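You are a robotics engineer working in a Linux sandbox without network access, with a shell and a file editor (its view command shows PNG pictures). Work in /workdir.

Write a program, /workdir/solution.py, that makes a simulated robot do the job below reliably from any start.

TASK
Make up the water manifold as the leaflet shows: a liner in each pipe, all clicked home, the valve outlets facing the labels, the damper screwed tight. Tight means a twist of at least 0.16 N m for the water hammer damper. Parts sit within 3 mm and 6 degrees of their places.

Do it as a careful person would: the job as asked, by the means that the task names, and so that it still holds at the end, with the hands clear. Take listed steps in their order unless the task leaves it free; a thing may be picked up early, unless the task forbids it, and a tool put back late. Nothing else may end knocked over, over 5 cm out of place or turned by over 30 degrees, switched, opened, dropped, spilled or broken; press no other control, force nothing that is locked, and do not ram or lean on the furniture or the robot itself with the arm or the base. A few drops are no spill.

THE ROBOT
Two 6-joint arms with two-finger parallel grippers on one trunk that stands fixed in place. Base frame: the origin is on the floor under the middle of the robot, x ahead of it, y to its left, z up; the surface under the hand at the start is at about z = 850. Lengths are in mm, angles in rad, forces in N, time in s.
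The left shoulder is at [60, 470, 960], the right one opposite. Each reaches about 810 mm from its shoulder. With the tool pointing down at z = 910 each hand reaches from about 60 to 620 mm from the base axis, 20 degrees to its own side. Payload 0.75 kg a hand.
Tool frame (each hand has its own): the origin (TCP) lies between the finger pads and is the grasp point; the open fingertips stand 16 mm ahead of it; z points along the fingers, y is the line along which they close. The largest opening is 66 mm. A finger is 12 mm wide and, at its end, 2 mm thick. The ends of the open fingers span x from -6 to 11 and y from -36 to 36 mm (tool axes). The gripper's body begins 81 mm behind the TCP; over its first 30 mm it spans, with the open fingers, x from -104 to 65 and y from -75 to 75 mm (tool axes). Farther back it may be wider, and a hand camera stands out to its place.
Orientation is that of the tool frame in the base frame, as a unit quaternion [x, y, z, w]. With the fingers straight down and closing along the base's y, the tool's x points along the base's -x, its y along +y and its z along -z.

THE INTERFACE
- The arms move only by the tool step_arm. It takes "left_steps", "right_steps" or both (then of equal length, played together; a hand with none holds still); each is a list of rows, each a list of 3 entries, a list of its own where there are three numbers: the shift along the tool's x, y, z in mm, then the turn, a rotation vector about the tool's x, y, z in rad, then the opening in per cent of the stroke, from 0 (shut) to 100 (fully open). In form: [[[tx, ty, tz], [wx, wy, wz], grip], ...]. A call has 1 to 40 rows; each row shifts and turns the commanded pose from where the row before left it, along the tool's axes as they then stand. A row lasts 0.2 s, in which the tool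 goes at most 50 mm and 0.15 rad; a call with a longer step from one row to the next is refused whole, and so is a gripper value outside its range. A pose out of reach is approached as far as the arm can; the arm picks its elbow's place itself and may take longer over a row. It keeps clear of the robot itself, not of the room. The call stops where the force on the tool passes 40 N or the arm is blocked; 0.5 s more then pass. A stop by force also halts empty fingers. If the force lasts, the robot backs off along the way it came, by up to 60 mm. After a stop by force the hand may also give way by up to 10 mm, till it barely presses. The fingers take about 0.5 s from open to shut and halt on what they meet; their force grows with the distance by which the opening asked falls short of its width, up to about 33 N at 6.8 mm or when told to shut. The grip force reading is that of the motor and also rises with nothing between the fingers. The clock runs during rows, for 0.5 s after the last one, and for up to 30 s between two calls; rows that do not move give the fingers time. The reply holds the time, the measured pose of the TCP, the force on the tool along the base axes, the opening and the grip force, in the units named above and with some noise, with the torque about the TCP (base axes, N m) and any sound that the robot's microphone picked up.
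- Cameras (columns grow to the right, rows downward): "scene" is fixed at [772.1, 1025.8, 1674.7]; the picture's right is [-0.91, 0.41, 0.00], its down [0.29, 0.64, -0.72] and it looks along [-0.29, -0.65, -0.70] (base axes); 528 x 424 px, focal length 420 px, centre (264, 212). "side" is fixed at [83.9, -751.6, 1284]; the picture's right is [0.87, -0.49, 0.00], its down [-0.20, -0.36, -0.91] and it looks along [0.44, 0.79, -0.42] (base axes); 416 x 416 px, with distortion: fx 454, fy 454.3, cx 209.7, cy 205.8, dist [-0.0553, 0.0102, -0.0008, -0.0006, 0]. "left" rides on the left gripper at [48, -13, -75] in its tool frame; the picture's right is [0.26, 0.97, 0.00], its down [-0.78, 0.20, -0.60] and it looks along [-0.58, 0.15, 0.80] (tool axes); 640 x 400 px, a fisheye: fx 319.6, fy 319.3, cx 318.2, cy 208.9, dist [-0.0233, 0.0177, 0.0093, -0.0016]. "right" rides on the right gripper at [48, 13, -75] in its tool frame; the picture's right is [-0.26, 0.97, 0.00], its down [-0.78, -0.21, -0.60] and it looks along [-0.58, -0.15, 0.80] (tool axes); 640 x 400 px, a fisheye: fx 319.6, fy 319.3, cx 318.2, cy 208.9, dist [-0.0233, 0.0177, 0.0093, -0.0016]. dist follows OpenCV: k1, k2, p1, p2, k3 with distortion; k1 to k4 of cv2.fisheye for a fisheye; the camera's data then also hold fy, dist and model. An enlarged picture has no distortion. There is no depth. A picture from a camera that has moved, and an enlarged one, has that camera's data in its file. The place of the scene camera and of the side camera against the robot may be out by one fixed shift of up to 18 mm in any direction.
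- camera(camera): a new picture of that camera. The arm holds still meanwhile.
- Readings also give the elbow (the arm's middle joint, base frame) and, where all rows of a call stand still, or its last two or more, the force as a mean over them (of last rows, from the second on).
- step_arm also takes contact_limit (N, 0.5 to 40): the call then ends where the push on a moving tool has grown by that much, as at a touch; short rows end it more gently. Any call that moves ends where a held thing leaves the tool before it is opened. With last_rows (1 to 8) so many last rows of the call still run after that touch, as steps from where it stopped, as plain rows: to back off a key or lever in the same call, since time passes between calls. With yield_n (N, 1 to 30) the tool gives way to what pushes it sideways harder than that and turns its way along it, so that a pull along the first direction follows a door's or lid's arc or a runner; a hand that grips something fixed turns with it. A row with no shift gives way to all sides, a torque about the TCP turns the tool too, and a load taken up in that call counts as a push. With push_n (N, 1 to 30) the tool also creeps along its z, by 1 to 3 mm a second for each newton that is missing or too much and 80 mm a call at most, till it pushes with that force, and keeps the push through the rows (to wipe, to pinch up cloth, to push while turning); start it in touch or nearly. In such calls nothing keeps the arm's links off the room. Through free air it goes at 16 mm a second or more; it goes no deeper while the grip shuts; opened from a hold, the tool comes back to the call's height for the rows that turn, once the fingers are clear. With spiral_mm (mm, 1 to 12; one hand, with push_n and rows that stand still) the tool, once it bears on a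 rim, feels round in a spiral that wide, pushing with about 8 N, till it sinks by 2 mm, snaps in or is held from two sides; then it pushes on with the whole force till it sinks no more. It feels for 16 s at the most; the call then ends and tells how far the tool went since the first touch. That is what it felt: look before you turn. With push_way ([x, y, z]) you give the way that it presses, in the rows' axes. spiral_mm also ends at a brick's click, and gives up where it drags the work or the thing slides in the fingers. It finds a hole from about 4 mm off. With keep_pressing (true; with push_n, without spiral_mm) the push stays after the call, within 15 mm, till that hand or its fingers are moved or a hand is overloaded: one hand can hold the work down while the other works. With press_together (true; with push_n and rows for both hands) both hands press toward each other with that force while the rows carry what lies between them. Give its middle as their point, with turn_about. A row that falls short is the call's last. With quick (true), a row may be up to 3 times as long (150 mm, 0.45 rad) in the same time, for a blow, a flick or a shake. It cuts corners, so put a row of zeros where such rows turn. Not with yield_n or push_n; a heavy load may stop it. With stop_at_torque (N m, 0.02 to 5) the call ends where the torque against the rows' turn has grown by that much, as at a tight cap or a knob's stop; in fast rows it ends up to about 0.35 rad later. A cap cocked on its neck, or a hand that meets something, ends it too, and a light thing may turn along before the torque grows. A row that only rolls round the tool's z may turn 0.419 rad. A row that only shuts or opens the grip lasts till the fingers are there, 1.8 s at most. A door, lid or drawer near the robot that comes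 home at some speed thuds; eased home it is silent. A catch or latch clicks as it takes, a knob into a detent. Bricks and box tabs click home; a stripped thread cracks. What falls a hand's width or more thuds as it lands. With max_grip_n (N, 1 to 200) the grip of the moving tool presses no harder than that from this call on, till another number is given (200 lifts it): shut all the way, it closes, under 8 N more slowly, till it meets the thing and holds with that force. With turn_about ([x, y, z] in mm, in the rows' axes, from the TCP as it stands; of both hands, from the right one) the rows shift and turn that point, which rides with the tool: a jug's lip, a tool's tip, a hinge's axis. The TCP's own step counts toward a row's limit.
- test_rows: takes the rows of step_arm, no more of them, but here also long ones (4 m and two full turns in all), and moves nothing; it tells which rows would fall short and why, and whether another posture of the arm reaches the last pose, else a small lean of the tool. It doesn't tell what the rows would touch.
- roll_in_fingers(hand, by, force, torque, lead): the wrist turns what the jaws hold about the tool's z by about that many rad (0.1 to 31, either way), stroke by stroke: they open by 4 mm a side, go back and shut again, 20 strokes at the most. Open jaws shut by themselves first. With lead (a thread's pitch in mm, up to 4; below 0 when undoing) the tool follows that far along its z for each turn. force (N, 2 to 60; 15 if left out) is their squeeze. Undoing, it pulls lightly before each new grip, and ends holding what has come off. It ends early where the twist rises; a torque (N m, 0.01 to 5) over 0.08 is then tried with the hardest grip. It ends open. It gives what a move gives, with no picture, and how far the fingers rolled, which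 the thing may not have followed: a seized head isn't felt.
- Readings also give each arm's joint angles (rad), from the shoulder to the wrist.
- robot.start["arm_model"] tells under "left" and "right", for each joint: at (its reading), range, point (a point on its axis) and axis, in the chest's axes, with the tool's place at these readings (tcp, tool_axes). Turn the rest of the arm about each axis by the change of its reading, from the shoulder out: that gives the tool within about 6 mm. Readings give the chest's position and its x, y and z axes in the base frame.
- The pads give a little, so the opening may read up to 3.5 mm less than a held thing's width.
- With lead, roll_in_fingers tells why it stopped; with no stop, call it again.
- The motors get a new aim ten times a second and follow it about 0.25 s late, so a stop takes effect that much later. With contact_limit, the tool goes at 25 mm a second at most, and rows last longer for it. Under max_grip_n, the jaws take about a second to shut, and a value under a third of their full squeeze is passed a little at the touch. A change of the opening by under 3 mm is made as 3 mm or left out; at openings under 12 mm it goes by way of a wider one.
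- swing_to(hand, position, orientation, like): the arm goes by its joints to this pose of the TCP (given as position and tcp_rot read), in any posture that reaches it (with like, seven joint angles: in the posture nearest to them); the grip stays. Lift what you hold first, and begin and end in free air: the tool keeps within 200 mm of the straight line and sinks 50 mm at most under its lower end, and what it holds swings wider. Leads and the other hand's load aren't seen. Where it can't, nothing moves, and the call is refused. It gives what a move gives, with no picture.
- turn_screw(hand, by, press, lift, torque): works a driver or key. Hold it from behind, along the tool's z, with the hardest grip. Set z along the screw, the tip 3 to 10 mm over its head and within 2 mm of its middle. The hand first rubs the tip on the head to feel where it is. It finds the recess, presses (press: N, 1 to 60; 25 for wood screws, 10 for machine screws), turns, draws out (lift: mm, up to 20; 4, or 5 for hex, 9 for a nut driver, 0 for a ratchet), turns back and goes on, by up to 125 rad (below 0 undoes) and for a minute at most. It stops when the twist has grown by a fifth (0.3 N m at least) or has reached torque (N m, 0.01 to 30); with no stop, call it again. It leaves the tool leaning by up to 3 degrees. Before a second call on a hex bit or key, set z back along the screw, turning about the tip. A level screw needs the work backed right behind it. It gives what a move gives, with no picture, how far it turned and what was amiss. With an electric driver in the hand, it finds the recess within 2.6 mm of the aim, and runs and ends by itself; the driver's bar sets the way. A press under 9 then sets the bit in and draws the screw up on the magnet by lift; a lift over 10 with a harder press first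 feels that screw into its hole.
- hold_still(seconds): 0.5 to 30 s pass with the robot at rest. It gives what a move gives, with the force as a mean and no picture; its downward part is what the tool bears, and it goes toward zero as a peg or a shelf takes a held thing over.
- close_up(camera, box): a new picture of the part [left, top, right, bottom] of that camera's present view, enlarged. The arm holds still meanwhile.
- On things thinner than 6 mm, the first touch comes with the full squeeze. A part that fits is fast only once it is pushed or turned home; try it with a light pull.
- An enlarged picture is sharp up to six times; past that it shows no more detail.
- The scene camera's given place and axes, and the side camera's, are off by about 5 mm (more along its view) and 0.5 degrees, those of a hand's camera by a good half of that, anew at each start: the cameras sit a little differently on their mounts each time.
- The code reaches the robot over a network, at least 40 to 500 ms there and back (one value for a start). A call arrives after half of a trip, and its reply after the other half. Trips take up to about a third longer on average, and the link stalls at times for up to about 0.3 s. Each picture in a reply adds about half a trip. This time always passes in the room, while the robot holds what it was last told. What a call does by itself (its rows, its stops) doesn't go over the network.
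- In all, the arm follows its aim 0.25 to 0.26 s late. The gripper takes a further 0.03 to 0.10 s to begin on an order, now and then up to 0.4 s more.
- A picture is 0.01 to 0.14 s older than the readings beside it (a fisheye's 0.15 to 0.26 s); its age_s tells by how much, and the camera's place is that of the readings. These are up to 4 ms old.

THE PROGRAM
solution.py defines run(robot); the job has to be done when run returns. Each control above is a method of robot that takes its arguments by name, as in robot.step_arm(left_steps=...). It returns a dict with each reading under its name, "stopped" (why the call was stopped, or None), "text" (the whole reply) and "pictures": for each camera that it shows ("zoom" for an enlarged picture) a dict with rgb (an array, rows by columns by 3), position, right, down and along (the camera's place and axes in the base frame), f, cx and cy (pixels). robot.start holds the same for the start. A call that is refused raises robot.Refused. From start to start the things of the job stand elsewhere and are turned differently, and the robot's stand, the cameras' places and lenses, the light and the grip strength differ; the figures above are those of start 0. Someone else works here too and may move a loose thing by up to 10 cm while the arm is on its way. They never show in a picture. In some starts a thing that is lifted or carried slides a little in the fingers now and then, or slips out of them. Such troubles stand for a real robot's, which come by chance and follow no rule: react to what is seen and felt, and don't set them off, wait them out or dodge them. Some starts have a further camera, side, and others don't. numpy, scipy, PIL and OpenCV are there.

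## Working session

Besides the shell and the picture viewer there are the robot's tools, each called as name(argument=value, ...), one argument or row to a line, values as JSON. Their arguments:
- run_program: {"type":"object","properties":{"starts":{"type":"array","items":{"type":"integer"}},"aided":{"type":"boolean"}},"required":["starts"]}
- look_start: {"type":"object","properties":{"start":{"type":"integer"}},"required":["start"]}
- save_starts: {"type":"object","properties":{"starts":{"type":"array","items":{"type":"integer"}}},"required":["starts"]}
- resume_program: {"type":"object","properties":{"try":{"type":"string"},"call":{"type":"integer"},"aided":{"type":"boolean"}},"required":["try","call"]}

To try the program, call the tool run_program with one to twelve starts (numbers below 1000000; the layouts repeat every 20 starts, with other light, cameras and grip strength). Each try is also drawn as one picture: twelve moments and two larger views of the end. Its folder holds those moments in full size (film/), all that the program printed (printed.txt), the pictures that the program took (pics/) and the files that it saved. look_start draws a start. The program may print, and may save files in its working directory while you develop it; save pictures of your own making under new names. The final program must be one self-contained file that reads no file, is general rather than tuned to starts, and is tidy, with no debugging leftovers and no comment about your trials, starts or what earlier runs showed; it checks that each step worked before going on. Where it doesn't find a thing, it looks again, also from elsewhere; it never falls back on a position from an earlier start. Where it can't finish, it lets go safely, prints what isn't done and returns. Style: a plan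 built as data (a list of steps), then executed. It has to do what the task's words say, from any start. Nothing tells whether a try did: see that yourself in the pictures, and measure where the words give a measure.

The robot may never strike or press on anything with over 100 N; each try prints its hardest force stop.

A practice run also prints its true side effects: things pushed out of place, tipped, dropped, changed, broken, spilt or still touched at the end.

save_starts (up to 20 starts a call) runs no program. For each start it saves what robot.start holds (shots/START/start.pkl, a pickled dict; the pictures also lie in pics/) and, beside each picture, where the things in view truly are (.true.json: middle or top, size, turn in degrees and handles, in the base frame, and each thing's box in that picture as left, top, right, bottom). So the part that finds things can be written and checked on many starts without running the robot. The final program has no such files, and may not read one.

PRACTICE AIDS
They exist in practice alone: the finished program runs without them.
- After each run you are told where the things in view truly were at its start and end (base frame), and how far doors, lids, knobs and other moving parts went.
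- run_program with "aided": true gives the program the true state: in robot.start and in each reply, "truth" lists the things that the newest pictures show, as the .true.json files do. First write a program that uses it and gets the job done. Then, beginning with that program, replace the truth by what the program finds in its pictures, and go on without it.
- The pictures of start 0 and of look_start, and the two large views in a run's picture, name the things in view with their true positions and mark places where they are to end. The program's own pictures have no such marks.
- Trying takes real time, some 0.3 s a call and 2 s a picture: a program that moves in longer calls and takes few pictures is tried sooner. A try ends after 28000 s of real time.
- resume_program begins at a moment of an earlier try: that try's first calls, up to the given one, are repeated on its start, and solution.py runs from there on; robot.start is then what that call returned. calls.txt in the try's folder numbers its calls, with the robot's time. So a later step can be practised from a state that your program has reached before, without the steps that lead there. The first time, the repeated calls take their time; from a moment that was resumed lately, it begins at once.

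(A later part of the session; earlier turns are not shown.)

View /workdir/v/leaf.png

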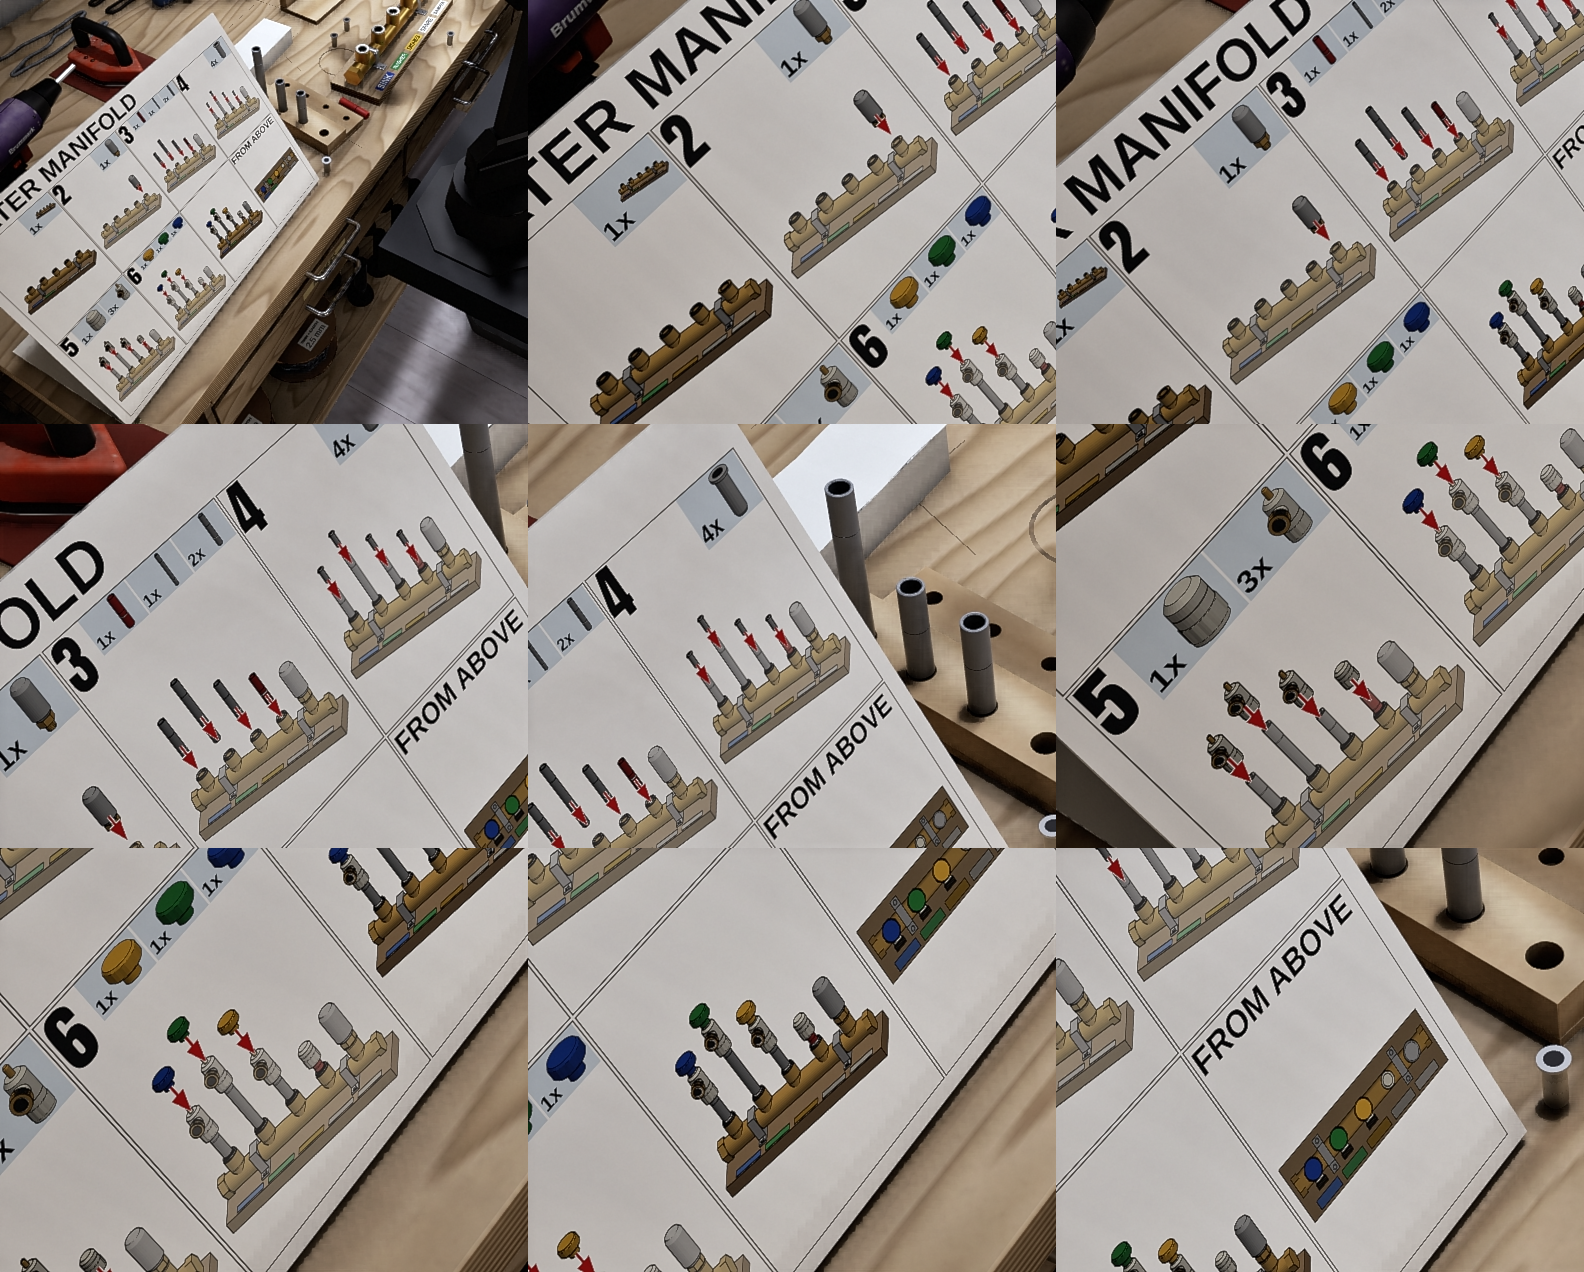

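```bash
cd /workdir; python3 -c "
import cv2,numpy as np
ss=[1,2,3,5,6,7,8,9,10,11,12,13]
ims=[cv2.resize(cv2.imread(f'shots/{s}/pics/000_left.png'),None,fx=.9,fy=.9,interpolation=cv2.INTER_AREA) for s in ss]
o=np.vstack([np.hstack(ims[i*3:i*3+3]) for i in range(4)])
cv2.imwrite('v/l.png',o)
"
```

```text
(no output)
```

View /workdir/v/l.png

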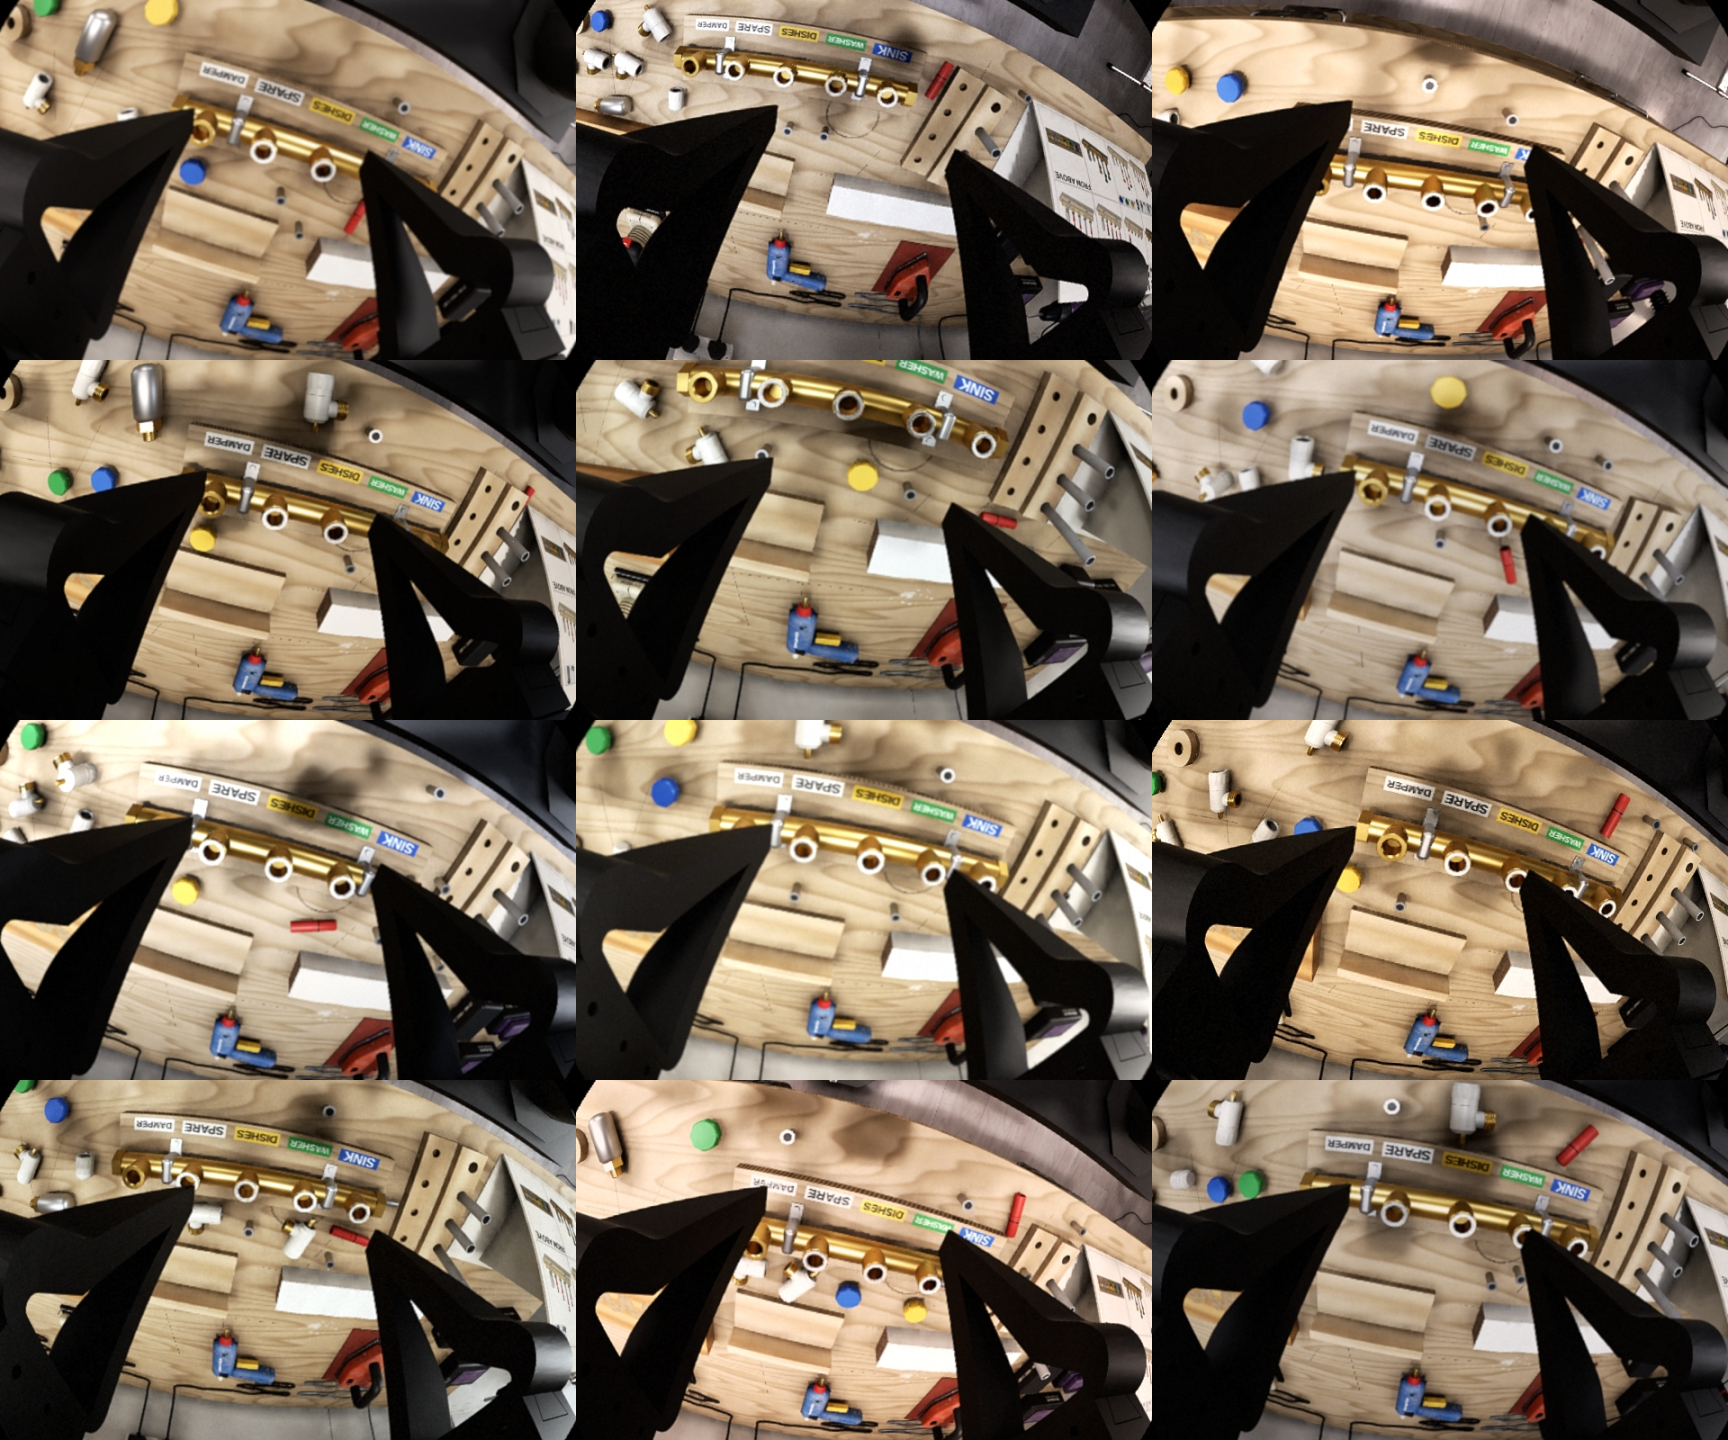

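look_start(
  start=1,
)

```text
clock: 0.0
left_position: [269.7, 105.5, 1073.5]
left_tcp_rot: [0.002, 1.0, 0.008, -0.003]
left_contact_force: [0.0, -0.1, 0.6]
left_torque: [0.03, -0.01, 0.01]
left_opening: 65.9
left_grasp_force: 0.0
left_joint angles: [1.049, 0.229, 0.0, 1.227, -0.002, 1.703, 1.045]
left_elbow: [123.0, 361.0, 1238.9]
right_position: [301.1, -185.6, 1136.8]
right_tcp_rot: [-0.001, 1.0, -0.005, -0.004]
right_contact_force: [0.4, -0.8, -0.4]
right_torque: [0.02, 0.07, -0.01]
right_opening: 65.9
right_grasp_force: 0.1
right_joint angles: [0.867, 0.094, 0.0, 1.194, 0.0, 1.868, 0.866]
right_elbow: [116.8, -403.1, 1253.0]
chest position: [0.0, -0.1, 960.0]
chest axes: [[1.0, 0.0, 0.0], [0.0, 1.0, 0.0], [0.0, 0.0, 1.0]]
head pan, tilt: [0.07, 1.087]
pictures: runs/003_start1/pics/000_scene.png, runs/003_start1/pics/000_right.png, runs/003_start1/pics/000_left.png, runs/003_start1/pics/000_side.png
```

```bash
cd /workdir; cat > solution.py <<'EOF'
import cv2, numpy as np, time, os
def run(robot):
    print(os.getcwd(), os.path.exists('/workdir/shots'), os.cpu_count(), [a for a in dir(robot) if not a.startswith('_')])
    def show(tag,r):
        print(tag, 'clk',r['clock'], r['left_position'], r['left_tcp_rot'], r['left_contact_force'], r['left_opening'], r['stopped'], list(r.get('pictures',{})), round(time.time()-t0,1))
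    t0=time.time()
    show('start',robot.start)
    Z=[0,0,0]
    r=robot.step_arm(left_steps=[[Z,Z,100]]); show('zero',r); print(r['text']); print([k for k in r]); 
    r=robot.step_arm(left_steps=[[Z,Z,100]]*3); show('zero',r)
    r=robot.step_arm(left_steps=[[[0,25,0],Z,100]]*4); show('y100',r)
    r=robot.step_arm(left_steps=[[Z,Z,100]]*3); show('zero',r)
    for i in range(5):
        r=robot.step_arm(left_steps=[[[0,1,0],Z,100]]); show('y1',r)
    for i in range(5):
        r=robot.step_arm(left_steps=[[[0,-1,0],Z,100]]); show('y-1',r)
    for i in range(5):
        r=robot.step_arm(left_steps=[[[0,0,2],Z,100]]); show('z2',r)
    for i in range(5):
        r=robot.step_arm(left_steps=[[[0,0,-2],Z,100]]); show('z-2',r)
    r=robot.camera(camera='left'); show('cam',r); print(r['text'])
    r=robot.hold_still(seconds=1); show('hold',r)
    r=robot.test_rows(left_steps=[[[-400,0,0],Z,100]]); print(r)
    r=robot.close_up(camera='left',box=[220,100,380,200]); print(r['text'], r['pictures']['zoom']['rgb'].shape,{k:v for k,v in r['pictures']['zoom'].items() if k!='rgb'}, list(r))
    print(r.get('truth'))
    print(time.time()-t0)
EOF
```

```text
(no output)
```

run_program(
  starts=[0],
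  aided=true,
)

```text
start 0: the program crashed; ended at 23 s after 25 calls; force stops 0; side effects: none; picture: runs/004_start0/film.png
truly, at the start (base frame, mm): brass manifold middle [319.0, 145.0, 887.0], turned -95.0 degrees; pipe liner middle [410.0, 156.0, 863.0], turned 29.0 degrees; pipe liner middle [405.0, 259.0, 863.0], turned -145.0 degrees; pipe liner middle [503.0, 159.0, 863.0], turned -51.0 degrees; pipe liner middle [464.0, 165.0, 863.0], turned 20.0 degrees; short pipe middle [352.0, 403.0, 898.0], turned -90.0 degrees; appliance valve middle [409.0, -61.0, 862.0], turned 99.0 degrees; blue handwheel middle [414.0, 95.0, 861.0], turned 179.0 degrees; long pipe middle [396.0, 403.0, 920.0], turned -90.0 degrees; appliance valve middle [282.0, -184.0, 862.0], turned 71.0 degrees; green handwheel middle [320.0, -373.0, 861.0], turned -109.0 degrees; short pipe middle [308.0, 403.0, 898.0], turned -90.0 degrees; appliance valve middle [376.0, -290.0, 862.0], turned 98.0 degrees; yellow handwheel middle [304.0, -86.0, 861.0], turned 0.0 degrees; pipe stub middle [418.0, 309.0, 857.0], turned 179.0 degrees; stop end middle [387.0, -374.0, 862.0], turned 106.0 degrees
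truly, at the end (base frame, mm): brass manifold middle [319.0, 145.0, 887.0], turned -95.0 degrees; pipe liner middle [410.0, 156.0, 863.0], turned 29.0 degrees; pipe liner middle [405.0, 259.0, 863.0], turned -145.0 degrees; pipe liner middle [503.0, 159.0, 863.0], turned -51.0 degrees; pipe liner middle [464.0, 165.0, 863.0], turned 20.0 degrees; short pipe middle [352.0, 403.0, 898.0], turned -90.0 degrees; appliance valve middle [409.0, -61.0, 862.0], turned 99.0 degrees; blue handwheel middle [414.0, 95.0, 861.0], turned 179.0 degrees; long pipe middle [396.0, 403.0, 920.0], turned -90.0 degrees; appliance valve middle [282.0, -184.0, 862.0], turned 71.0 degrees; green handwheel middle [320.0, -373.0, 861.0], turned -109.0 degrees; short pipe middle [308.0, 403.0, 898.0], turned -90.0 degrees; appliance valve middle [376.0, -290.0, 862.0], turned 98.0 degrees; yellow handwheel middle [304.0, -86.0, 861.0], turned 0.0 degrees; pipe stub middle [418.0, 309.0, 857.0], turned 179.0 degrees; stop end middle [387.0, -374.0, 862.0], turned 106.0 degrees
 1.0, 0.01, -0.006] [4.9, -7.5, 3.9] 66.0 None [] 4.7
y1 clk 7.6 [283.0, 160.2, 1073.0] [0.002, 1.0, 0.009, -0.006] [4.4, -8.5, 4.0] 66.0 None [] 5.3
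y1 clk 8.5 [282.6, 161.3, 1072.3] [0.002, 1.0, 0.01, -0.006] [4.3, -8.5, 3.3] 66.0 None [] 5.9
y1 clk 9.4 [282.6, 161.4, 1072.3] [0.002, 1.0, 0.01, -0.006] [4.3, -7.9, 3.8] 66.0 None [] 6.4
y-1 clk 10.3 [282.6, 161.5, 1072.4] [0.002, 1.0, 0.009, -0.006] [4.0, -7.7, 3.2] 66.0 None [] 7.0
y-1 clk 11.2 [282.6, 161.6, 1072.4] [0.002, 1.0, 0.009, -0.006] [3.0, -2.7, 0.0] 66.0 None [] 7.6
y-1 clk 12.0 [282.6, 161.6, 1072.5] [0.002, 1.0, 0.009, -0.006] [1.6, -0.3, -0.8] 66.0 None [] 8.3
y-1 clk 12.9 [282.6, 161.5, 1072.7] [0.002, 1.0, 0.009, -0.006] [-2.0, 2.5, -3.6] 66.0 None [] 8.9
y-1 clk 13.8 [282.6, 161.4, 1073.0] [0.002, 1.0, 0.009, -0.005] [-1.6, 3.8, -4.0] 66.0 None [] 9.4
z2 clk 14.7 [282.9, 160.9, 1073.1] [0.002, 1.0, 0.007, -0.004] [-0.4, 1.5, -0.4] 66.0 None [] 10.0
z2 clk 15.6 [283.5, 160.1, 1072.6] [0.002, 1.0, 0.005, -0.003] [3.1, -2.8, 2.7] 66.0 None [] 10.6
z2 clk 16.4 [283.5, 160.2, 1070.4] [0.002, 1.0, 0.005, -0.003] [3.1, -4.2, 3.3] 66.0 None [] 11.2
z2 clk 17.3 [283.5, 160.0, 1067.3] [0.002, 1.0, 0.005, -0.003] [3.8, -3.4, 3.4] 66.0 None [] 11.8
z2 clk 18.2 [283.7, 159.8, 1066.5] [0.002, 1.0, 0.005, -0.003] [3.6, -5.3, 3.1] 66.0 None [] 12.4
z-2 clk 19.1 [283.6, 159.8, 1066.4] [0.002, 1.0, 0.005, -0.003] [0.6, 0.3, -0.7] 66.0 None [] 13.0
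z-2 clk 20.0 [283.2, 160.2, 1066.5] [0.002, 1.0, 0.006, -0.004] [-2.2, 2.7, -2.4] 66.0 None [] 13.5
z-2 clk 20.9 [282.5, 160.7, 1067.9] [0.002, 1.0, 0.007, -0.005] [-1.8, 2.7, -3.9] 66.0 None [] 14.1
z-2 clk 21.7 [282.4, 161.1, 1069.8] [0.002, 1.0, 0.008, -0.005] [-2.0, 2.4, -4.5] 66.0 None [] 14.6
z-2 clk 22.6 [282.1, 160.6, 1072.1] [0.002, 1.0, 0.007, -0.005] [-2.3, 3.7, -3.4] 66.0 None [] 15.4
Traceback (most recent call last):
  File "solution.py", line 21, in run
    r=robot.camera(camera='left'); show('cam',r); print(r['text'])
                                   ~~~~^^^^^^^^^
  File "solution.py", line 5, in show
    print(tag, 'clk',r['clock'], r['left_position'], r['left_tcp_rot'], r['left_contact_force'], r['left_opening'], r['stopped'], list(r.get('pictures',{})), round(time.time()-t0,1))
                     ~^^^^^^^^^
KeyError: 'clock'
```

```bash
cd /workdir; head -32 runs/004_start0/printed.txt | cut -c1-400
```

```text
/workdir/runs/004_start0 True 2 ['Refused', 'start']
start clk 0.0 [282.2, 58.7, 1073.8] [0.002, 1.0, 0.007, -0.003] [0.0, -0.1, -0.1] 66.0 None ['scene', 'right', 'left', 'side'] 0.0
zero clk 0.8 [282.3, 59.0, 1073.8] [0.002, 1.0, 0.008, -0.003] [-3.8, 7.1, -4.5] 66.0 None [] 0.6
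clock: 0.8
left_position: [282.3, 59.0, 1073.8]
left_tcp_rot: [0.002, 1.0, 0.008, -0.003]
left_contact_force: [-3.8, 7.1, -4.5]
left_mean force: [-3.54, 6.57, -3.99]
left_torque: [-0.23, -0.01, -0.01]
left_opening: 66.0
left_grasp_force: 0.1
left_joint angles: [1.075, 0.422, 0.0, 0.932, -0.002, 1.805, 1.07]
left_elbow: [144.0, 313.9, 1208.9]
right_position: [391.9, -282.4, 1075.0]
right_tcp_rot: [-0.002, 1.0, -0.003, -0.008]
right_contact_force: [2.2, 1.2, 1.9]
right_mean force: [2.31, 1.45, 2.12]
right_torque: [-0.13, 0.12, -0.02]
right_opening: 66.0
right_grasp_force: 0.1
right_joint angles: [0.513, 0.086, 0.0, 1.415, 0.003, 1.656, 0.51]
right_elbow: [133.9, -428.1, 1254.0]
left joints allow a turn about the tool's z of: [4.014, -1.92]
chest position: [-0.1, -0.0, 960.1]
chest axes: [[1.0, 0.0, 0.0], [0.0, 1.0, 0.0], [0.0, 0.0, 1.0]]
['stopped', 'text', 'clock', 'left_position', 'left_tcp_rot', 'left_contact_force', 'left_mean force', 'left_torque', 'left_opening', 'left_grasp_force', 'left_joint angles', 'left_elbow', 'right_position', 'right_tcp_rot', 'right_contact_force', 'right_mean force', 'right_torque', 'right_opening', 'right_grasp_force', 'right_joint angles', 'right_elbow', "left joints allow a turn about the tool's
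zero clk 2.1 [282.3, 59.0, 1074.0] [0.002, 1.0, 0.008, -0.003] [-3.2, 6.4, -4.3] 66.0 None [] 1.5
y100 clk 3.7 [282.5, 158.0, 1073.5] [0.003, 1.0, 0.011, -0.007] [5.0, -8.1, 3.5] 66.0 None [] 2.6
zero clk 5.0 [283.3, 158.6, 1073.5] [0.002, 1.0, 0.01, -0.006] [5.1, -7.9, 3.4] 66.0 None [] 3.4
y1 clk 5.9 [283.3, 158.6, 1073.4] [0.002, 1.0, 0.01, -0.006] [5.0, -6.9, 3.7] 66.0 None [] 4.0
y1 clk 6.7 [282.7, 159.5, 1072.7] [0.002, 1.0, 0.01, -0.006] [4.9, -7.5, 3.9] 66.0 None [] 4.7
y1 clk 7.6 [283.0, 160.2, 1073.0] [0.002, 1.0, 0.009, -0.006] [4.4, -8.5, 4.0] 66.0 None [] 5.3
```

```bash
mkdir -p /workdir/dev && cd /workdir; cat > dev/x.py <<'EOF'
"""exploration helpers"""
import cv2, numpy as np, pickle, time
from scipy.spatial.transform import Rotation as Rot
A=np.array
def T_(R,p):
    T=np.eye(4);T[:3,:3]=R;T[:3,3]=p;return T
def inv(T):
    return T_(T[:3,:3].T,-T[:3,:3].T@T[:3,3])
def Rz(a): return Rot.from_rotvec([0,0,np.radians(a)]).as_matrix()
def Ry(a): return Rot.from_rotvec([0,np.radians(a),0]).as_matrix()
def Rx(a): return Rot.from_rotvec([np.radians(a),0,0]).as_matrix()
DOWN=np.diag([-1.,1,-1])
def project(pic,P):
    P=np.atleast_2d(P)-pic['position']
    x,y,z=P@pic['right'],P@pic['down'],P@pic['along']
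    if pic.get('model')=='fisheye':
        r=np.hypot(x,y);th=np.arctan2(r,z);k=pic['dist']
        td=th*(1+k[0]*th**2+k[1]*th**4+k[2]*th**6+k[3]*th**8)/np.maximum(r,1e-9)
        return np.c_[pic['f']*x*td+pic['cx'],pic['fy']*y*td+pic['cy']]
    return np.c_[pic['f']*x/z+pic['cx'],pic.get('fy',pic['f'])*y/z+pic['cy']]
class X:
    def __init__(s,robot):
        s.robot=robot;s.r=dict(robot.start);s.grip={'left':100,'right':100};s.log=[];s.n=0;s.t0=time.time()
    def upd(s,r):
        s.r.update({k:v for k,v in r.items() if k!='pictures'});return r
    def T(s,h): return T_(Rot.from_quat(s.r[h+'_tcp_rot']).as_matrix(),s.r[h+'_position'])
    def rows(s,h,D,v=35,w=.12):
        rv=Rot.from_matrix(D[:3,:3]).as_rotvec();t=D[:3,3]
        n=int(max(1,np.ceil(np.linalg.norm(t)/v),np.ceil(np.linalg.norm(rv)/w)))
        return [[(Rot.from_rotvec(rv*i/n).as_matrix().T@t/n).tolist(),(rv/n).tolist(),s.grip[h]] for i in range(n)]
    def step(s,h,rows,**k):
        for i in range(0,len(rows),40):
            r=s.upd(s.robot.step_arm(**{h+'_steps':rows[i:i+40]},**k))
            if r['stopped']: print('STOP',r['stopped']);break
        return r
    def go(s,h,T,n=1,v=35,**k):
        for i in range(n):
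            r=s.step(h,s.rows(h,inv(s.T(h))@T,v=v),**k)
        return r
    def hand(s,h,g,**k):
        s.grip[h]=g;return s.step(h,[[[0,0,0],[0,0,0],g]],**k)
    def keep(s,h,p,tag):
        s.n+=1;name=f'{s.n:03d}_{tag}'
        cv2.imwrite(name+'.png',p['rgb'][:,:,::-1])
        d={k:v for k,v in p.items() if k!='rgb'}
        d.update(name=name,hand=h,read={k:v for k,v in s.r.items() if k.startswith(('left','right','truth','clock'))})
        s.log.append(d);pickle.dump(s.log,open('log.pkl','wb'));return p
    def cam(s,h,tag='c'):
        r=s.upd(s.robot.camera(camera=h));return s.keep(h,r['pictures'][h],tag)
    def zoom(s,h,box,tag='z'):
        r=s.upd(s.robot.close_up(camera=h,box=[int(b) for b in box]));return s.keep(h,r['pictures']['zoom'],tag)
    def campic(s,h):
        p0=s.robot.start['pictures'][h] if 'pictures' in s.robot.start and h in s.robot.start['pictures'] else None
        sg=1 if h=='left' else -1
        T=s.T(h);R=T[:3,:3]
        return dict(position=T[:3,3]+R@A([48,-13*sg,-75]),right=R@A([.26*sg,.97,0]),down=R@A([-.78,.2*sg,-.6]),along=R@A([-.58,.15*sg,.8]),f=319.6,fy=319.3,cx=318.2,cy=208.9,dist=[-0.0233,0.0177,0.0093,-0.0016],model='fisheye')
    def zoomat(s,h,P,k=4,tag='z'):
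        u,v=project(s.campic(h),A(P,float))[0];w,hh=320/k,200/k
        u=np.clip(u,w,640-w);v=np.clip(v,hh,400-hh)
        return s.zoom(h,[u-w,v-hh,u+w,v+hh],tag)
    def show(s,h,tag=''):
        r=s.r;print(tag,'t',r['clock'],r[h+'_position'],np.round(np.degrees(Rot.from_matrix(s.T(h)[:3,:3]@DOWN.T).as_rotvec()),1).tolist(),'F',r[h+'_contact_force'],'o',r[h+'_opening'],r[h+'_grasp_force'],r['stopped'],round(time.time()-s.t0))
EOF
cat > dev/mont.py <<'EOF'
import sys,cv2,numpy as np,os
def mont(files,out,cols=3,scale=1.0):
    ims=[]
    for f in files:
        i=cv2.imread(f) if isinstance(f,str) else f
        if scale!=1: i=cv2.resize(i,None,fx=scale,fy=scale,interpolation=cv2.INTER_AREA if scale<1 else cv2.INTER_CUBIC)
        if isinstance(f,str): cv2.putText(i,os.path.basename(f)[:-4],(3,14),0,.5,(0,255,255),1)
        ims.append(i)
    h=max(i.shape[0] for i in ims);w=max(i.shape[1] for i in ims)
    o=np.zeros((-(-len(ims)//cols)*h,cols*w,3),np.uint8)
    for k,i in enumerate(ims): o[k//cols*h:k//cols*h+i.shape[0],k%cols*w:k%cols*w+i.shape[1]]=i
    cv2.imwrite(out,o)
if __name__=='__main__':
    mont(sys.argv[3:],'/workdir/v/m.png',int(sys.argv[1]),float(sys.argv[2]))
EOF
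cat > solution.py <<'EOF'
import sys; sys.path.insert(0,'/workdir/dev')
from x import *
def run(robot):
    x=X(robot)
    # right hand: parts
    def look(h,P,height,yaw=0,pitch=0,k=4,tag='z'):
        R=Rz(yaw)@Ry(-pitch)@DOWN
        sg=1 if h=='left' else -1
        d=R@A([-.3,.08*sg,.95])
        c=A(P)-d*height
        x.go(h,T_(R,c-R@A([48,-13*sg,-75])));x.show(h,tag)
        x.cam(h,tag+'_c');p=x.zoomat(h,P,k,tag)
        return p
    x.go('left',T_(DOWN,[330,300,1100]))
    p=look('right',[376,-290,862],170,tag='valve',k=3);print({k:v for k,v in p.items() if k!='rgb'},p['rgb'].shape)
    look('right',[376,-290,862],170,yaw=80,pitch=30,tag='valve',k=3)
    look('right',[387,-374,862],170,yaw=0,tag='stop',k=4)
    look('right',[320,-373,862],150,yaw=0,pitch=35,tag='wheel',k=4)
    look('right',[300,-290,862],200,yaw=0,tag='ring',k=2)
    look('right',[360,-150,862],200,yaw=0,tag='damper',k=2)
    look('right',[282,-184,862],170,yaw=60,pitch=35,tag='valve',k=3)
    x.go('right',T_(DOWN,[330,-350,1100]))
    for i,yy in enumerate([25,85,145,205,265]):
        look('left',[325+(yy-145)*.087,yy,925],170,tag=f'port{i}',k=3)
    look('left',[405,259,870],170,tag='liner',k=5)
    x.go('left',T_(DOWN,[330,250,1100]))
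    look('left',[352,403,900],270,tag='rack',k=2)
EOF
```

```text
(no output)
```

run_program(
  starts=[0],
  aided=true,
)

```text
start 0: the program ran to its end; ended at 41 s after 45 calls; force stops 0; side effects: none; picture: runs/005_start0/film.png
truly, at the start (base frame, mm): brass manifold middle [319.0, 145.0, 887.0], turned -95.0 degrees; pipe liner middle [410.0, 156.0, 863.0], turned 29.0 degrees; pipe liner middle [405.0, 259.0, 863.0], turned -145.0 degrees; pipe liner middle [503.0, 159.0, 863.0], turned -51.0 degrees; pipe liner middle [464.0, 165.0, 863.0], turned 20.0 degrees; short pipe middle [352.0, 403.0, 898.0], turned -90.0 degrees; appliance valve middle [409.0, -61.0, 862.0], turned 99.0 degrees; blue handwheel middle [414.0, 95.0, 861.0], turned 179.0 degrees; long pipe middle [396.0, 403.0, 920.0], turned -90.0 degrees; appliance valve middle [282.0, -184.0, 862.0], turned 71.0 degrees; green handwheel middle [320.0, -373.0, 861.0], turned -109.0 degrees; short pipe middle [308.0, 403.0, 898.0], turned -90.0 degrees; appliance valve middle [376.0, -290.0, 862.0], turned 98.0 degrees; yellow handwheel middle [304.0, -86.0, 861.0], turned 0.0 degrees; pipe stub middle [418.0, 309.0, 857.0], turned 179.0 degrees; stop end middle [387.0, -374.0, 862.0], turned 106.0 degrees
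truly, at the end (base frame, mm): brass manifold middle [319.0, 145.0, 887.0], turned -95.0 degrees; pipe liner middle [410.0, 156.0, 863.0], turned 29.0 degrees; pipe liner middle [405.0, 259.0, 863.0], turned -145.0 degrees; pipe liner middle [503.0, 159.0, 863.0], turned -51.0 degrees; pipe liner middle [464.0, 165.0, 863.0], turned 20.0 degrees; short pipe middle [352.0, 403.0, 898.0], turned -90.0 degrees; appliance valve middle [409.0, -61.0, 862.0], turned 99.0 degrees; blue handwheel middle [414.0, 95.0, 861.0], turned 179.0 degrees; long pipe middle [396.0, 403.0, 920.0], turned -90.0 degrees; appliance valve middle [282.0, -184.0, 862.0], turned 71.0 degrees; green handwheel middle [320.0, -373.0, 861.0], turned -109.0 degrees; short pipe middle [308.0, 403.0, 898.0], turned -90.0 degrees; appliance valve middle [376.0, -290.0, 862.0], turned 98.0 degrees; yellow handwheel middle [304.0, -86.0, 861.0], turned 0.0 degrees; pipe stub middle [418.0, 309.0, 857.0], turned 179.0 degrees; stop end middle [387.0, -374.0, 862.0], turned 106.0 degrees
valve t 3.7 [373.8, -289.2, 951.8] [0.0, 0.0, 0.2] F [4.2, 1.6, 1.9] o 66.0 0.1 None 3
{'position': array([ 325.4, -276.2, 1025.8]), 'right': array([0.2526, 0.9676, 0.0013]), 'down': array([ 0.7759, -0.2033,  0.5973]), 'along': array([ 0.5782, -0.1499, -0.802 ]), 'f': 815.3, 'cx': 323.6, 'cy': 632.7, 'age_s': 0.235} (640, 640, 3)
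valve t 7.6 [367.1, -334.0, 935.4] [20.4, -25.5, 78.0] F [-1.4, -0.5, 0.7] o 66.0 0.2 None 6
stop t 11.5 [381.2, -375.2, 944.7] [0.5, 0.2, 0.0] F [-5.8, -2.6, -1.9] o 66.0 0.1 None 11
wheel t 13.9 [287.9, -373.7, 920.7] [-0.3, -34.6, -0.7] F [2.8, 2.3, 1.3] o 66.0 0.0 None 13
ring t 16.4 [282.6, -288.7, 974.5] [-0.5, -0.6, 0.9] F [-4.3, -4.1, -2.3] o 66.0 0.1 None 17
damper t 18.6 [349.2, -147.8, 978.9] [-0.3, -0.1, -0.1] F [-3.9, -6.4, -2.5] o 66.0 0.0 None 19
valve t 22.1 [256.7, -225.9, 929.7] [18.4, -31.4, 57.9] F [3.3, 4.7, 0.2] o 66.0 0.1 None 23
port0 t 27.8 [309.0, 25.9, 1011.9] [0.2, -0.3, -0.6] F [-6.2, 10.4, -4.1] o 66.0 0.1 None 28
port1 t 29.4 [320.0, 81.9, 1005.7] [0.8, 0.1, 0.6] F [6.4, -9.8, 2.4] o 66.0 0.1 None 31
port2 t 31.0 [321.0, 143.8, 1012.4] [0.0, 0.1, -0.2] F [6.2, -6.9, 2.5] o 66.0 0.1 None 33
port3 t 32.7 [327.2, 203.5, 1014.0] [-0.3, 0.1, -0.2] F [6.4, -6.1, 1.7] o 66.0 0.0 None 36
port4 t 34.4 [332.9, 264.9, 1011.6] [-0.7, -0.2, 0.2] F [6.2, -4.0, 2.0] o 66.0 0.1 None 39
liner t 36.3 [396.7, 262.4, 958.2] [-0.3, 0.3, -0.1] F [-5.2, 2.4, -0.9] o 66.0 0.1 None 42
rack t 40.1 [320.6, 392.0, 1086.2] [-0.5, -0.3, 0.3] F [5.6, -2.4, 4.1] o 66.0 0.1 None 47
```

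```bash
cd /workdir; python3 dev/mont.py 4 0.7 $(ls runs/005_start0/0*.png | grep -v _c.png | head -12)
```

```text
(no output)
```

View /workdir/v/m.png

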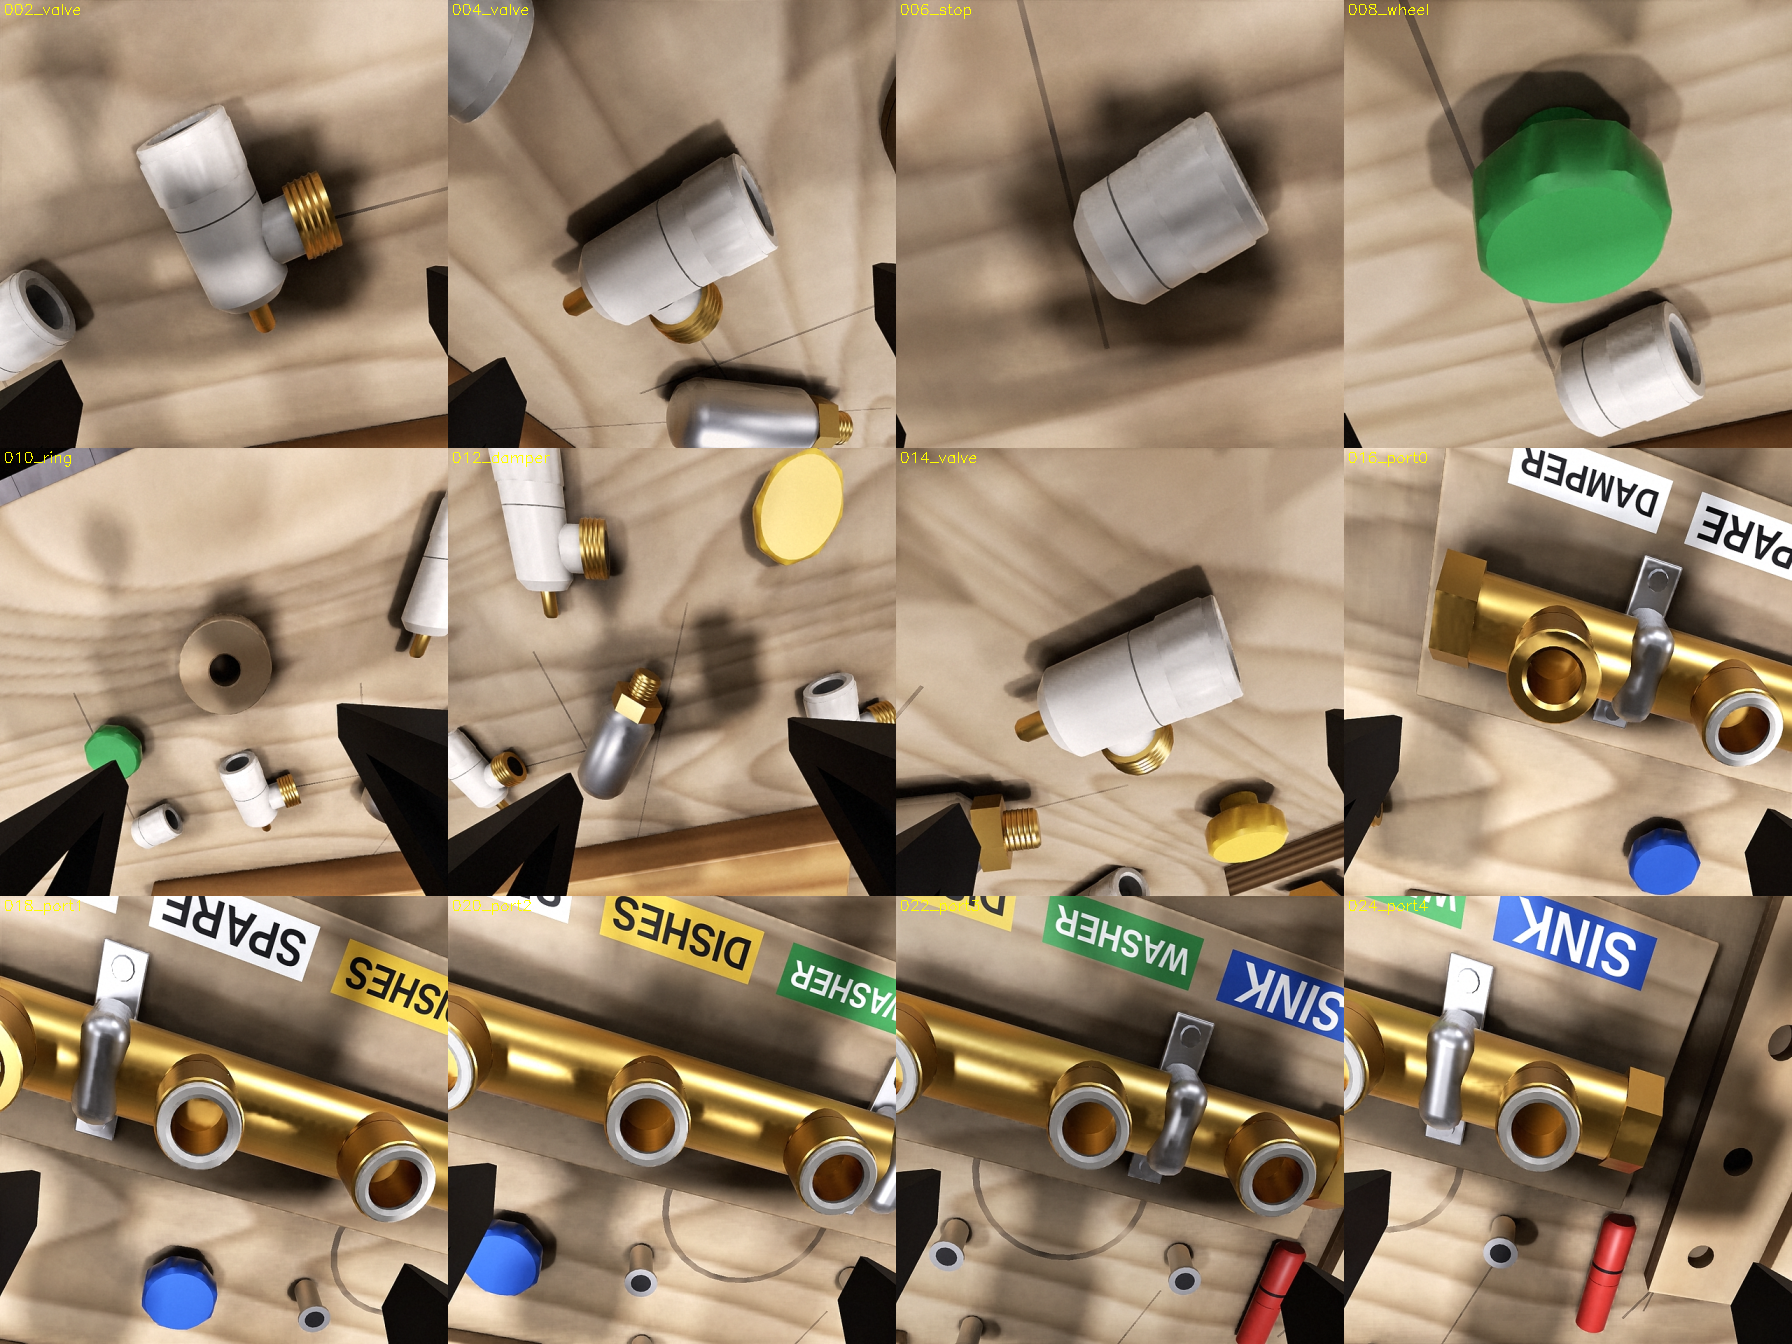

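```bash
cd /workdir; cat > dev/kin.py <<'EOF'
import numpy as np
from scipy.spatial.transform import Rotation as Rot
IDX=[0,1,3,4,5,6]
def rod(a,t):
    K=np.array([[0,-a[2],a[1]],[a[2],0,-a[0]],[-a[1],a[0],0]]);return np.eye(3)+np.sin(t)*K+(1-np.cos(t))*K@K
class Kin:
    def __init__(s,start,h):
        m=start['arm_model'][h];c=np.array(start['chest position']);C=np.array(start['chest axes']).T
        s.at=np.array(m['at'])[IDX];s.rng=np.array(m['range'])[IDX]
        s.pt=np.array(m['point'])[IDX]@C.T+c;s.ax=np.array(m['axis'])[IDX]@C.T;s.ax/=np.linalg.norm(s.ax,axis=1)[:,None]
        s.T0=np.eye(4);s.T0[:3,3]=C@m['tcp']+c;s.T0[:3,:3]=Rot.from_matrix(C@np.array(m['tool_axes']).T).as_matrix()
    def fk(s,q,full=False):
        R=np.eye(3);p=np.zeros(3);ax=[];pt=[]
        for i in range(6):
            ax.append(R@s.ax[i]);pt.append(R@s.pt[i]+p)
            Q=rod(s.ax[i],q[i]-s.at[i]);p=p+R@(s.pt[i]-Q@s.pt[i]);R=R@Q
        T=np.eye(4);T[:3,:3]=R@s.T0[:3,:3];T[:3,3]=R@s.T0[:3,3]+p
        return (T,np.array(ax),np.array(pt)) if full else T
    def ik(s,T,q):
        q=np.array(q,float)
        for i in range(60):
            F,ax,pt=s.fk(q,True)
            e=np.r_[(T[:3,3]-F[:3,3])/200,Rot.from_matrix(T[:3,:3]@F[:3,:3].T).as_rotvec()]
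            if np.linalg.norm(e)<1e-4: return q
            J=np.r_[np.cross(ax,F[:3,3]-pt).T/200,ax.T]
            d=np.linalg.solve(J.T@J+1e-3*np.eye(6),J.T@e);d/=max(1,np.abs(d).max()/.4)
            q=np.clip(q+d,s.rng[:,0],s.rng[:,1])
        return None
EOF
python3 - <<'EOF'
import json,pickle,sys,numpy as np
sys.path.insert(0,'dev')
from kin import *
from collections import defaultdict
D=defaultdict(list)
for s in range(20):
    if s==4: continue
    d={}
    for c in ['scene','left','right','side']:
        for th in json.load(open(f'shots/{s}/pics/000_{c}.true.json'))['things']: d[(th['name'],tuple(th['centre']))]=th
    m=[t for t in d.values() if t['name']=='brass manifold'][0]
    print(s,len(d),m['centre'][:2],m['yaw'],[ (t['centre'][:2],t['yaw']) for t in d.values() if t['name']=='long pipe'],[ (t['centre'][:2],t['yaw']) for t in d.values() if t['name']=='pipe stub'],set(t['name'] for t in d.values())-set(D) if D else '')
    for t in d.values():
        x,y,z=t['centre'];D[t['name']].append([x,y,x-m['centre'][0],y-m['centre'][1],min(np.hypot(x-60,y-470),np.hypot(x-60,y+470)),t['tilt']])
for k,v in D.items():
    v=np.array(v);print(k,len(v),v.min(0).round(),v.max(0).round())
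st=pickle.load(open('shots/0/start.pkl','rb'))
L=pickle.load(open('runs/005_start0/log.pkl','rb'))
for l in L[::4]:
    h=l['hand'];K=Kin(st,h);q=np.array(l['read'][h+'_joint angles'])[IDX]
    T=K.fk(q);print(h,(T[:3,3]-l['read'][h+'_position']).round(1),np.degrees((Rot.from_matrix(T[:3,:3])*Rot.from_quat(l['read'][h+'_tcp_rot']).inv()).as_rotvec()).round(2))
EOF
```

```text
0 16 [319.0, 145.0] -95.0 [([396.0, 403.0], -90.0)] [([418.0, 309.0], 179.0)] 
1 16 [335.0, 180.0] -90.0 [([380.0, 453.0], -88.0)] [([428.0, 280.0], -178.0)] set()
2 16 [365.0, 204.0] -87.0 [([474.0, 470.0], -97.0)] [([340.0, 398.0], -99.0)] set()
3 16 [435.0, 232.0] -89.0 [([492.0, 489.0], -94.0)] [([541.0, 510.0], -97.0)] set()
5 16 [350.0, 144.0] -89.0 [([396.0, 403.0], -90.0)] [([257.0, 439.0], 171.0)] set()
6 16 [335.0, 230.0] -90.0 [([396.0, 503.0], -90.0)] [([444.0, 459.0], -88.0)] set()
7 16 [335.0, 130.0] -90.0 [([417.0, 413.0], -80.0)] [([428.0, 191.0], -146.0)] set()
8 16 [335.0, 80.0] -90.0 [([391.0, 355.0], -97.0)] [([436.0, 150.0], 110.0)] set()
9 16 [335.0, 130.0] -90.0 [([396.0, 403.0], -90.0)] [([439.0, 346.0], -6.0)] set()
10 16 [335.0, 130.0] -90.0 [([388.0, 407.0], -90.0)] [([249.0, 247.0], 176.0)] set()
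11 16 [335.0, 80.0] -90.0 [([388.0, 362.0], -86.0)] [([410.0, 229.0], 81.0)] set()
12 16 [385.0, 130.0] -90.0 [([465.0, 405.0], -91.0)] [([308.0, 295.0], 15.0)] set()
13 16 [335.0, 80.0] -90.0 [([377.0, 356.0], -86.0)] [([249.0, 195.0], -30.0)] set()
14 16 [378.0, 182.0] -88.0 [([391.0, 455.0], -89.0)] [([259.0, 452.0], -89.0)] set()
15 16 [335.0, 280.0] -90.0 [([392.0, 561.0], -90.0)] [([431.0, 403.0], 107.0)] set()
16 16 [385.0, 230.0] -90.0 [([446.0, 503.0], -90.0)] [([314.0, 503.0], -90.0)] set()
17 16 [385.0, 130.0] -90.0 [([463.0, 390.0], -91.0)] [([485.0, 76.0], 98.0)] set()
18 16 [335.0, 80.0] -90.0 [([384.0, 341.0], -93.0)] [([249.0, 233.0], -18.0)] set()
19 16 [385.0, 180.0] -90.0 [([432.0, 448.0], -95.0)] [([297.0, 265.0], 173.0)] set()
brass manifold 19 [319.  80.   0.   0. 334.   0.] [435. 280.   0.   0. 477.   0.]
pipe liner 76 [ 226.   -1. -109. -113.  176.    0.] [625. 532. 240. 328. 584.  85.]
short pipe 38 [289. 343. -75. 258. 233.   0.] [448. 561.  65. 287. 389.   0.]
appliance valve 57 [ 243. -472. -100. -552.  198.    0.] [514. 228.  95.  74. 625.  90.]
blue handwheel 19 [ 244. -425.  -91. -555.  276.    0.] [477. 195.  95.  -5. 578.   0.]
long pipe 19 [377. 341.  13. 257. 320.   0.] [492. 561. 109. 283. 432.   0.]
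green handwheel 19 [ 240. -460. -104. -557.  244.    0.] [499. 193.  92. -87. 611.   0.]
yellow handwheel 19 [ 245. -362.  -90. -517.  304.    0.] [483. 265.  98.  93. 590.   0.]
pipe stub 19 [ 249.   76. -119.  -54.  199.    0.] [541. 510. 109. 295. 580.  90.]
stop end 19 [ 244. -391. -129. -553.  234.   88.] [ 468.   52.   95. -178.  595.   88.]
right [-0.2  0.5 -0.3] [-0.01 -0.02 -0.06]
right [-0.3 -0.2  0.1] [-0.    0.06  0.01]
right [-0.2 -0.   0.2] [-0.11  0.02 -0.04]
right [-0.5 -0.2 -0.7] [-0.05  0.03  0.04]
left [-0.  -0.3 -0. ] [-0.06 -0.02  0.03]
left [-0.4  0.   0.1] [0.11 0.01 0.02]
left [ 0.  -0.9  0.9] [-0.04 -0.07  0.02]
```

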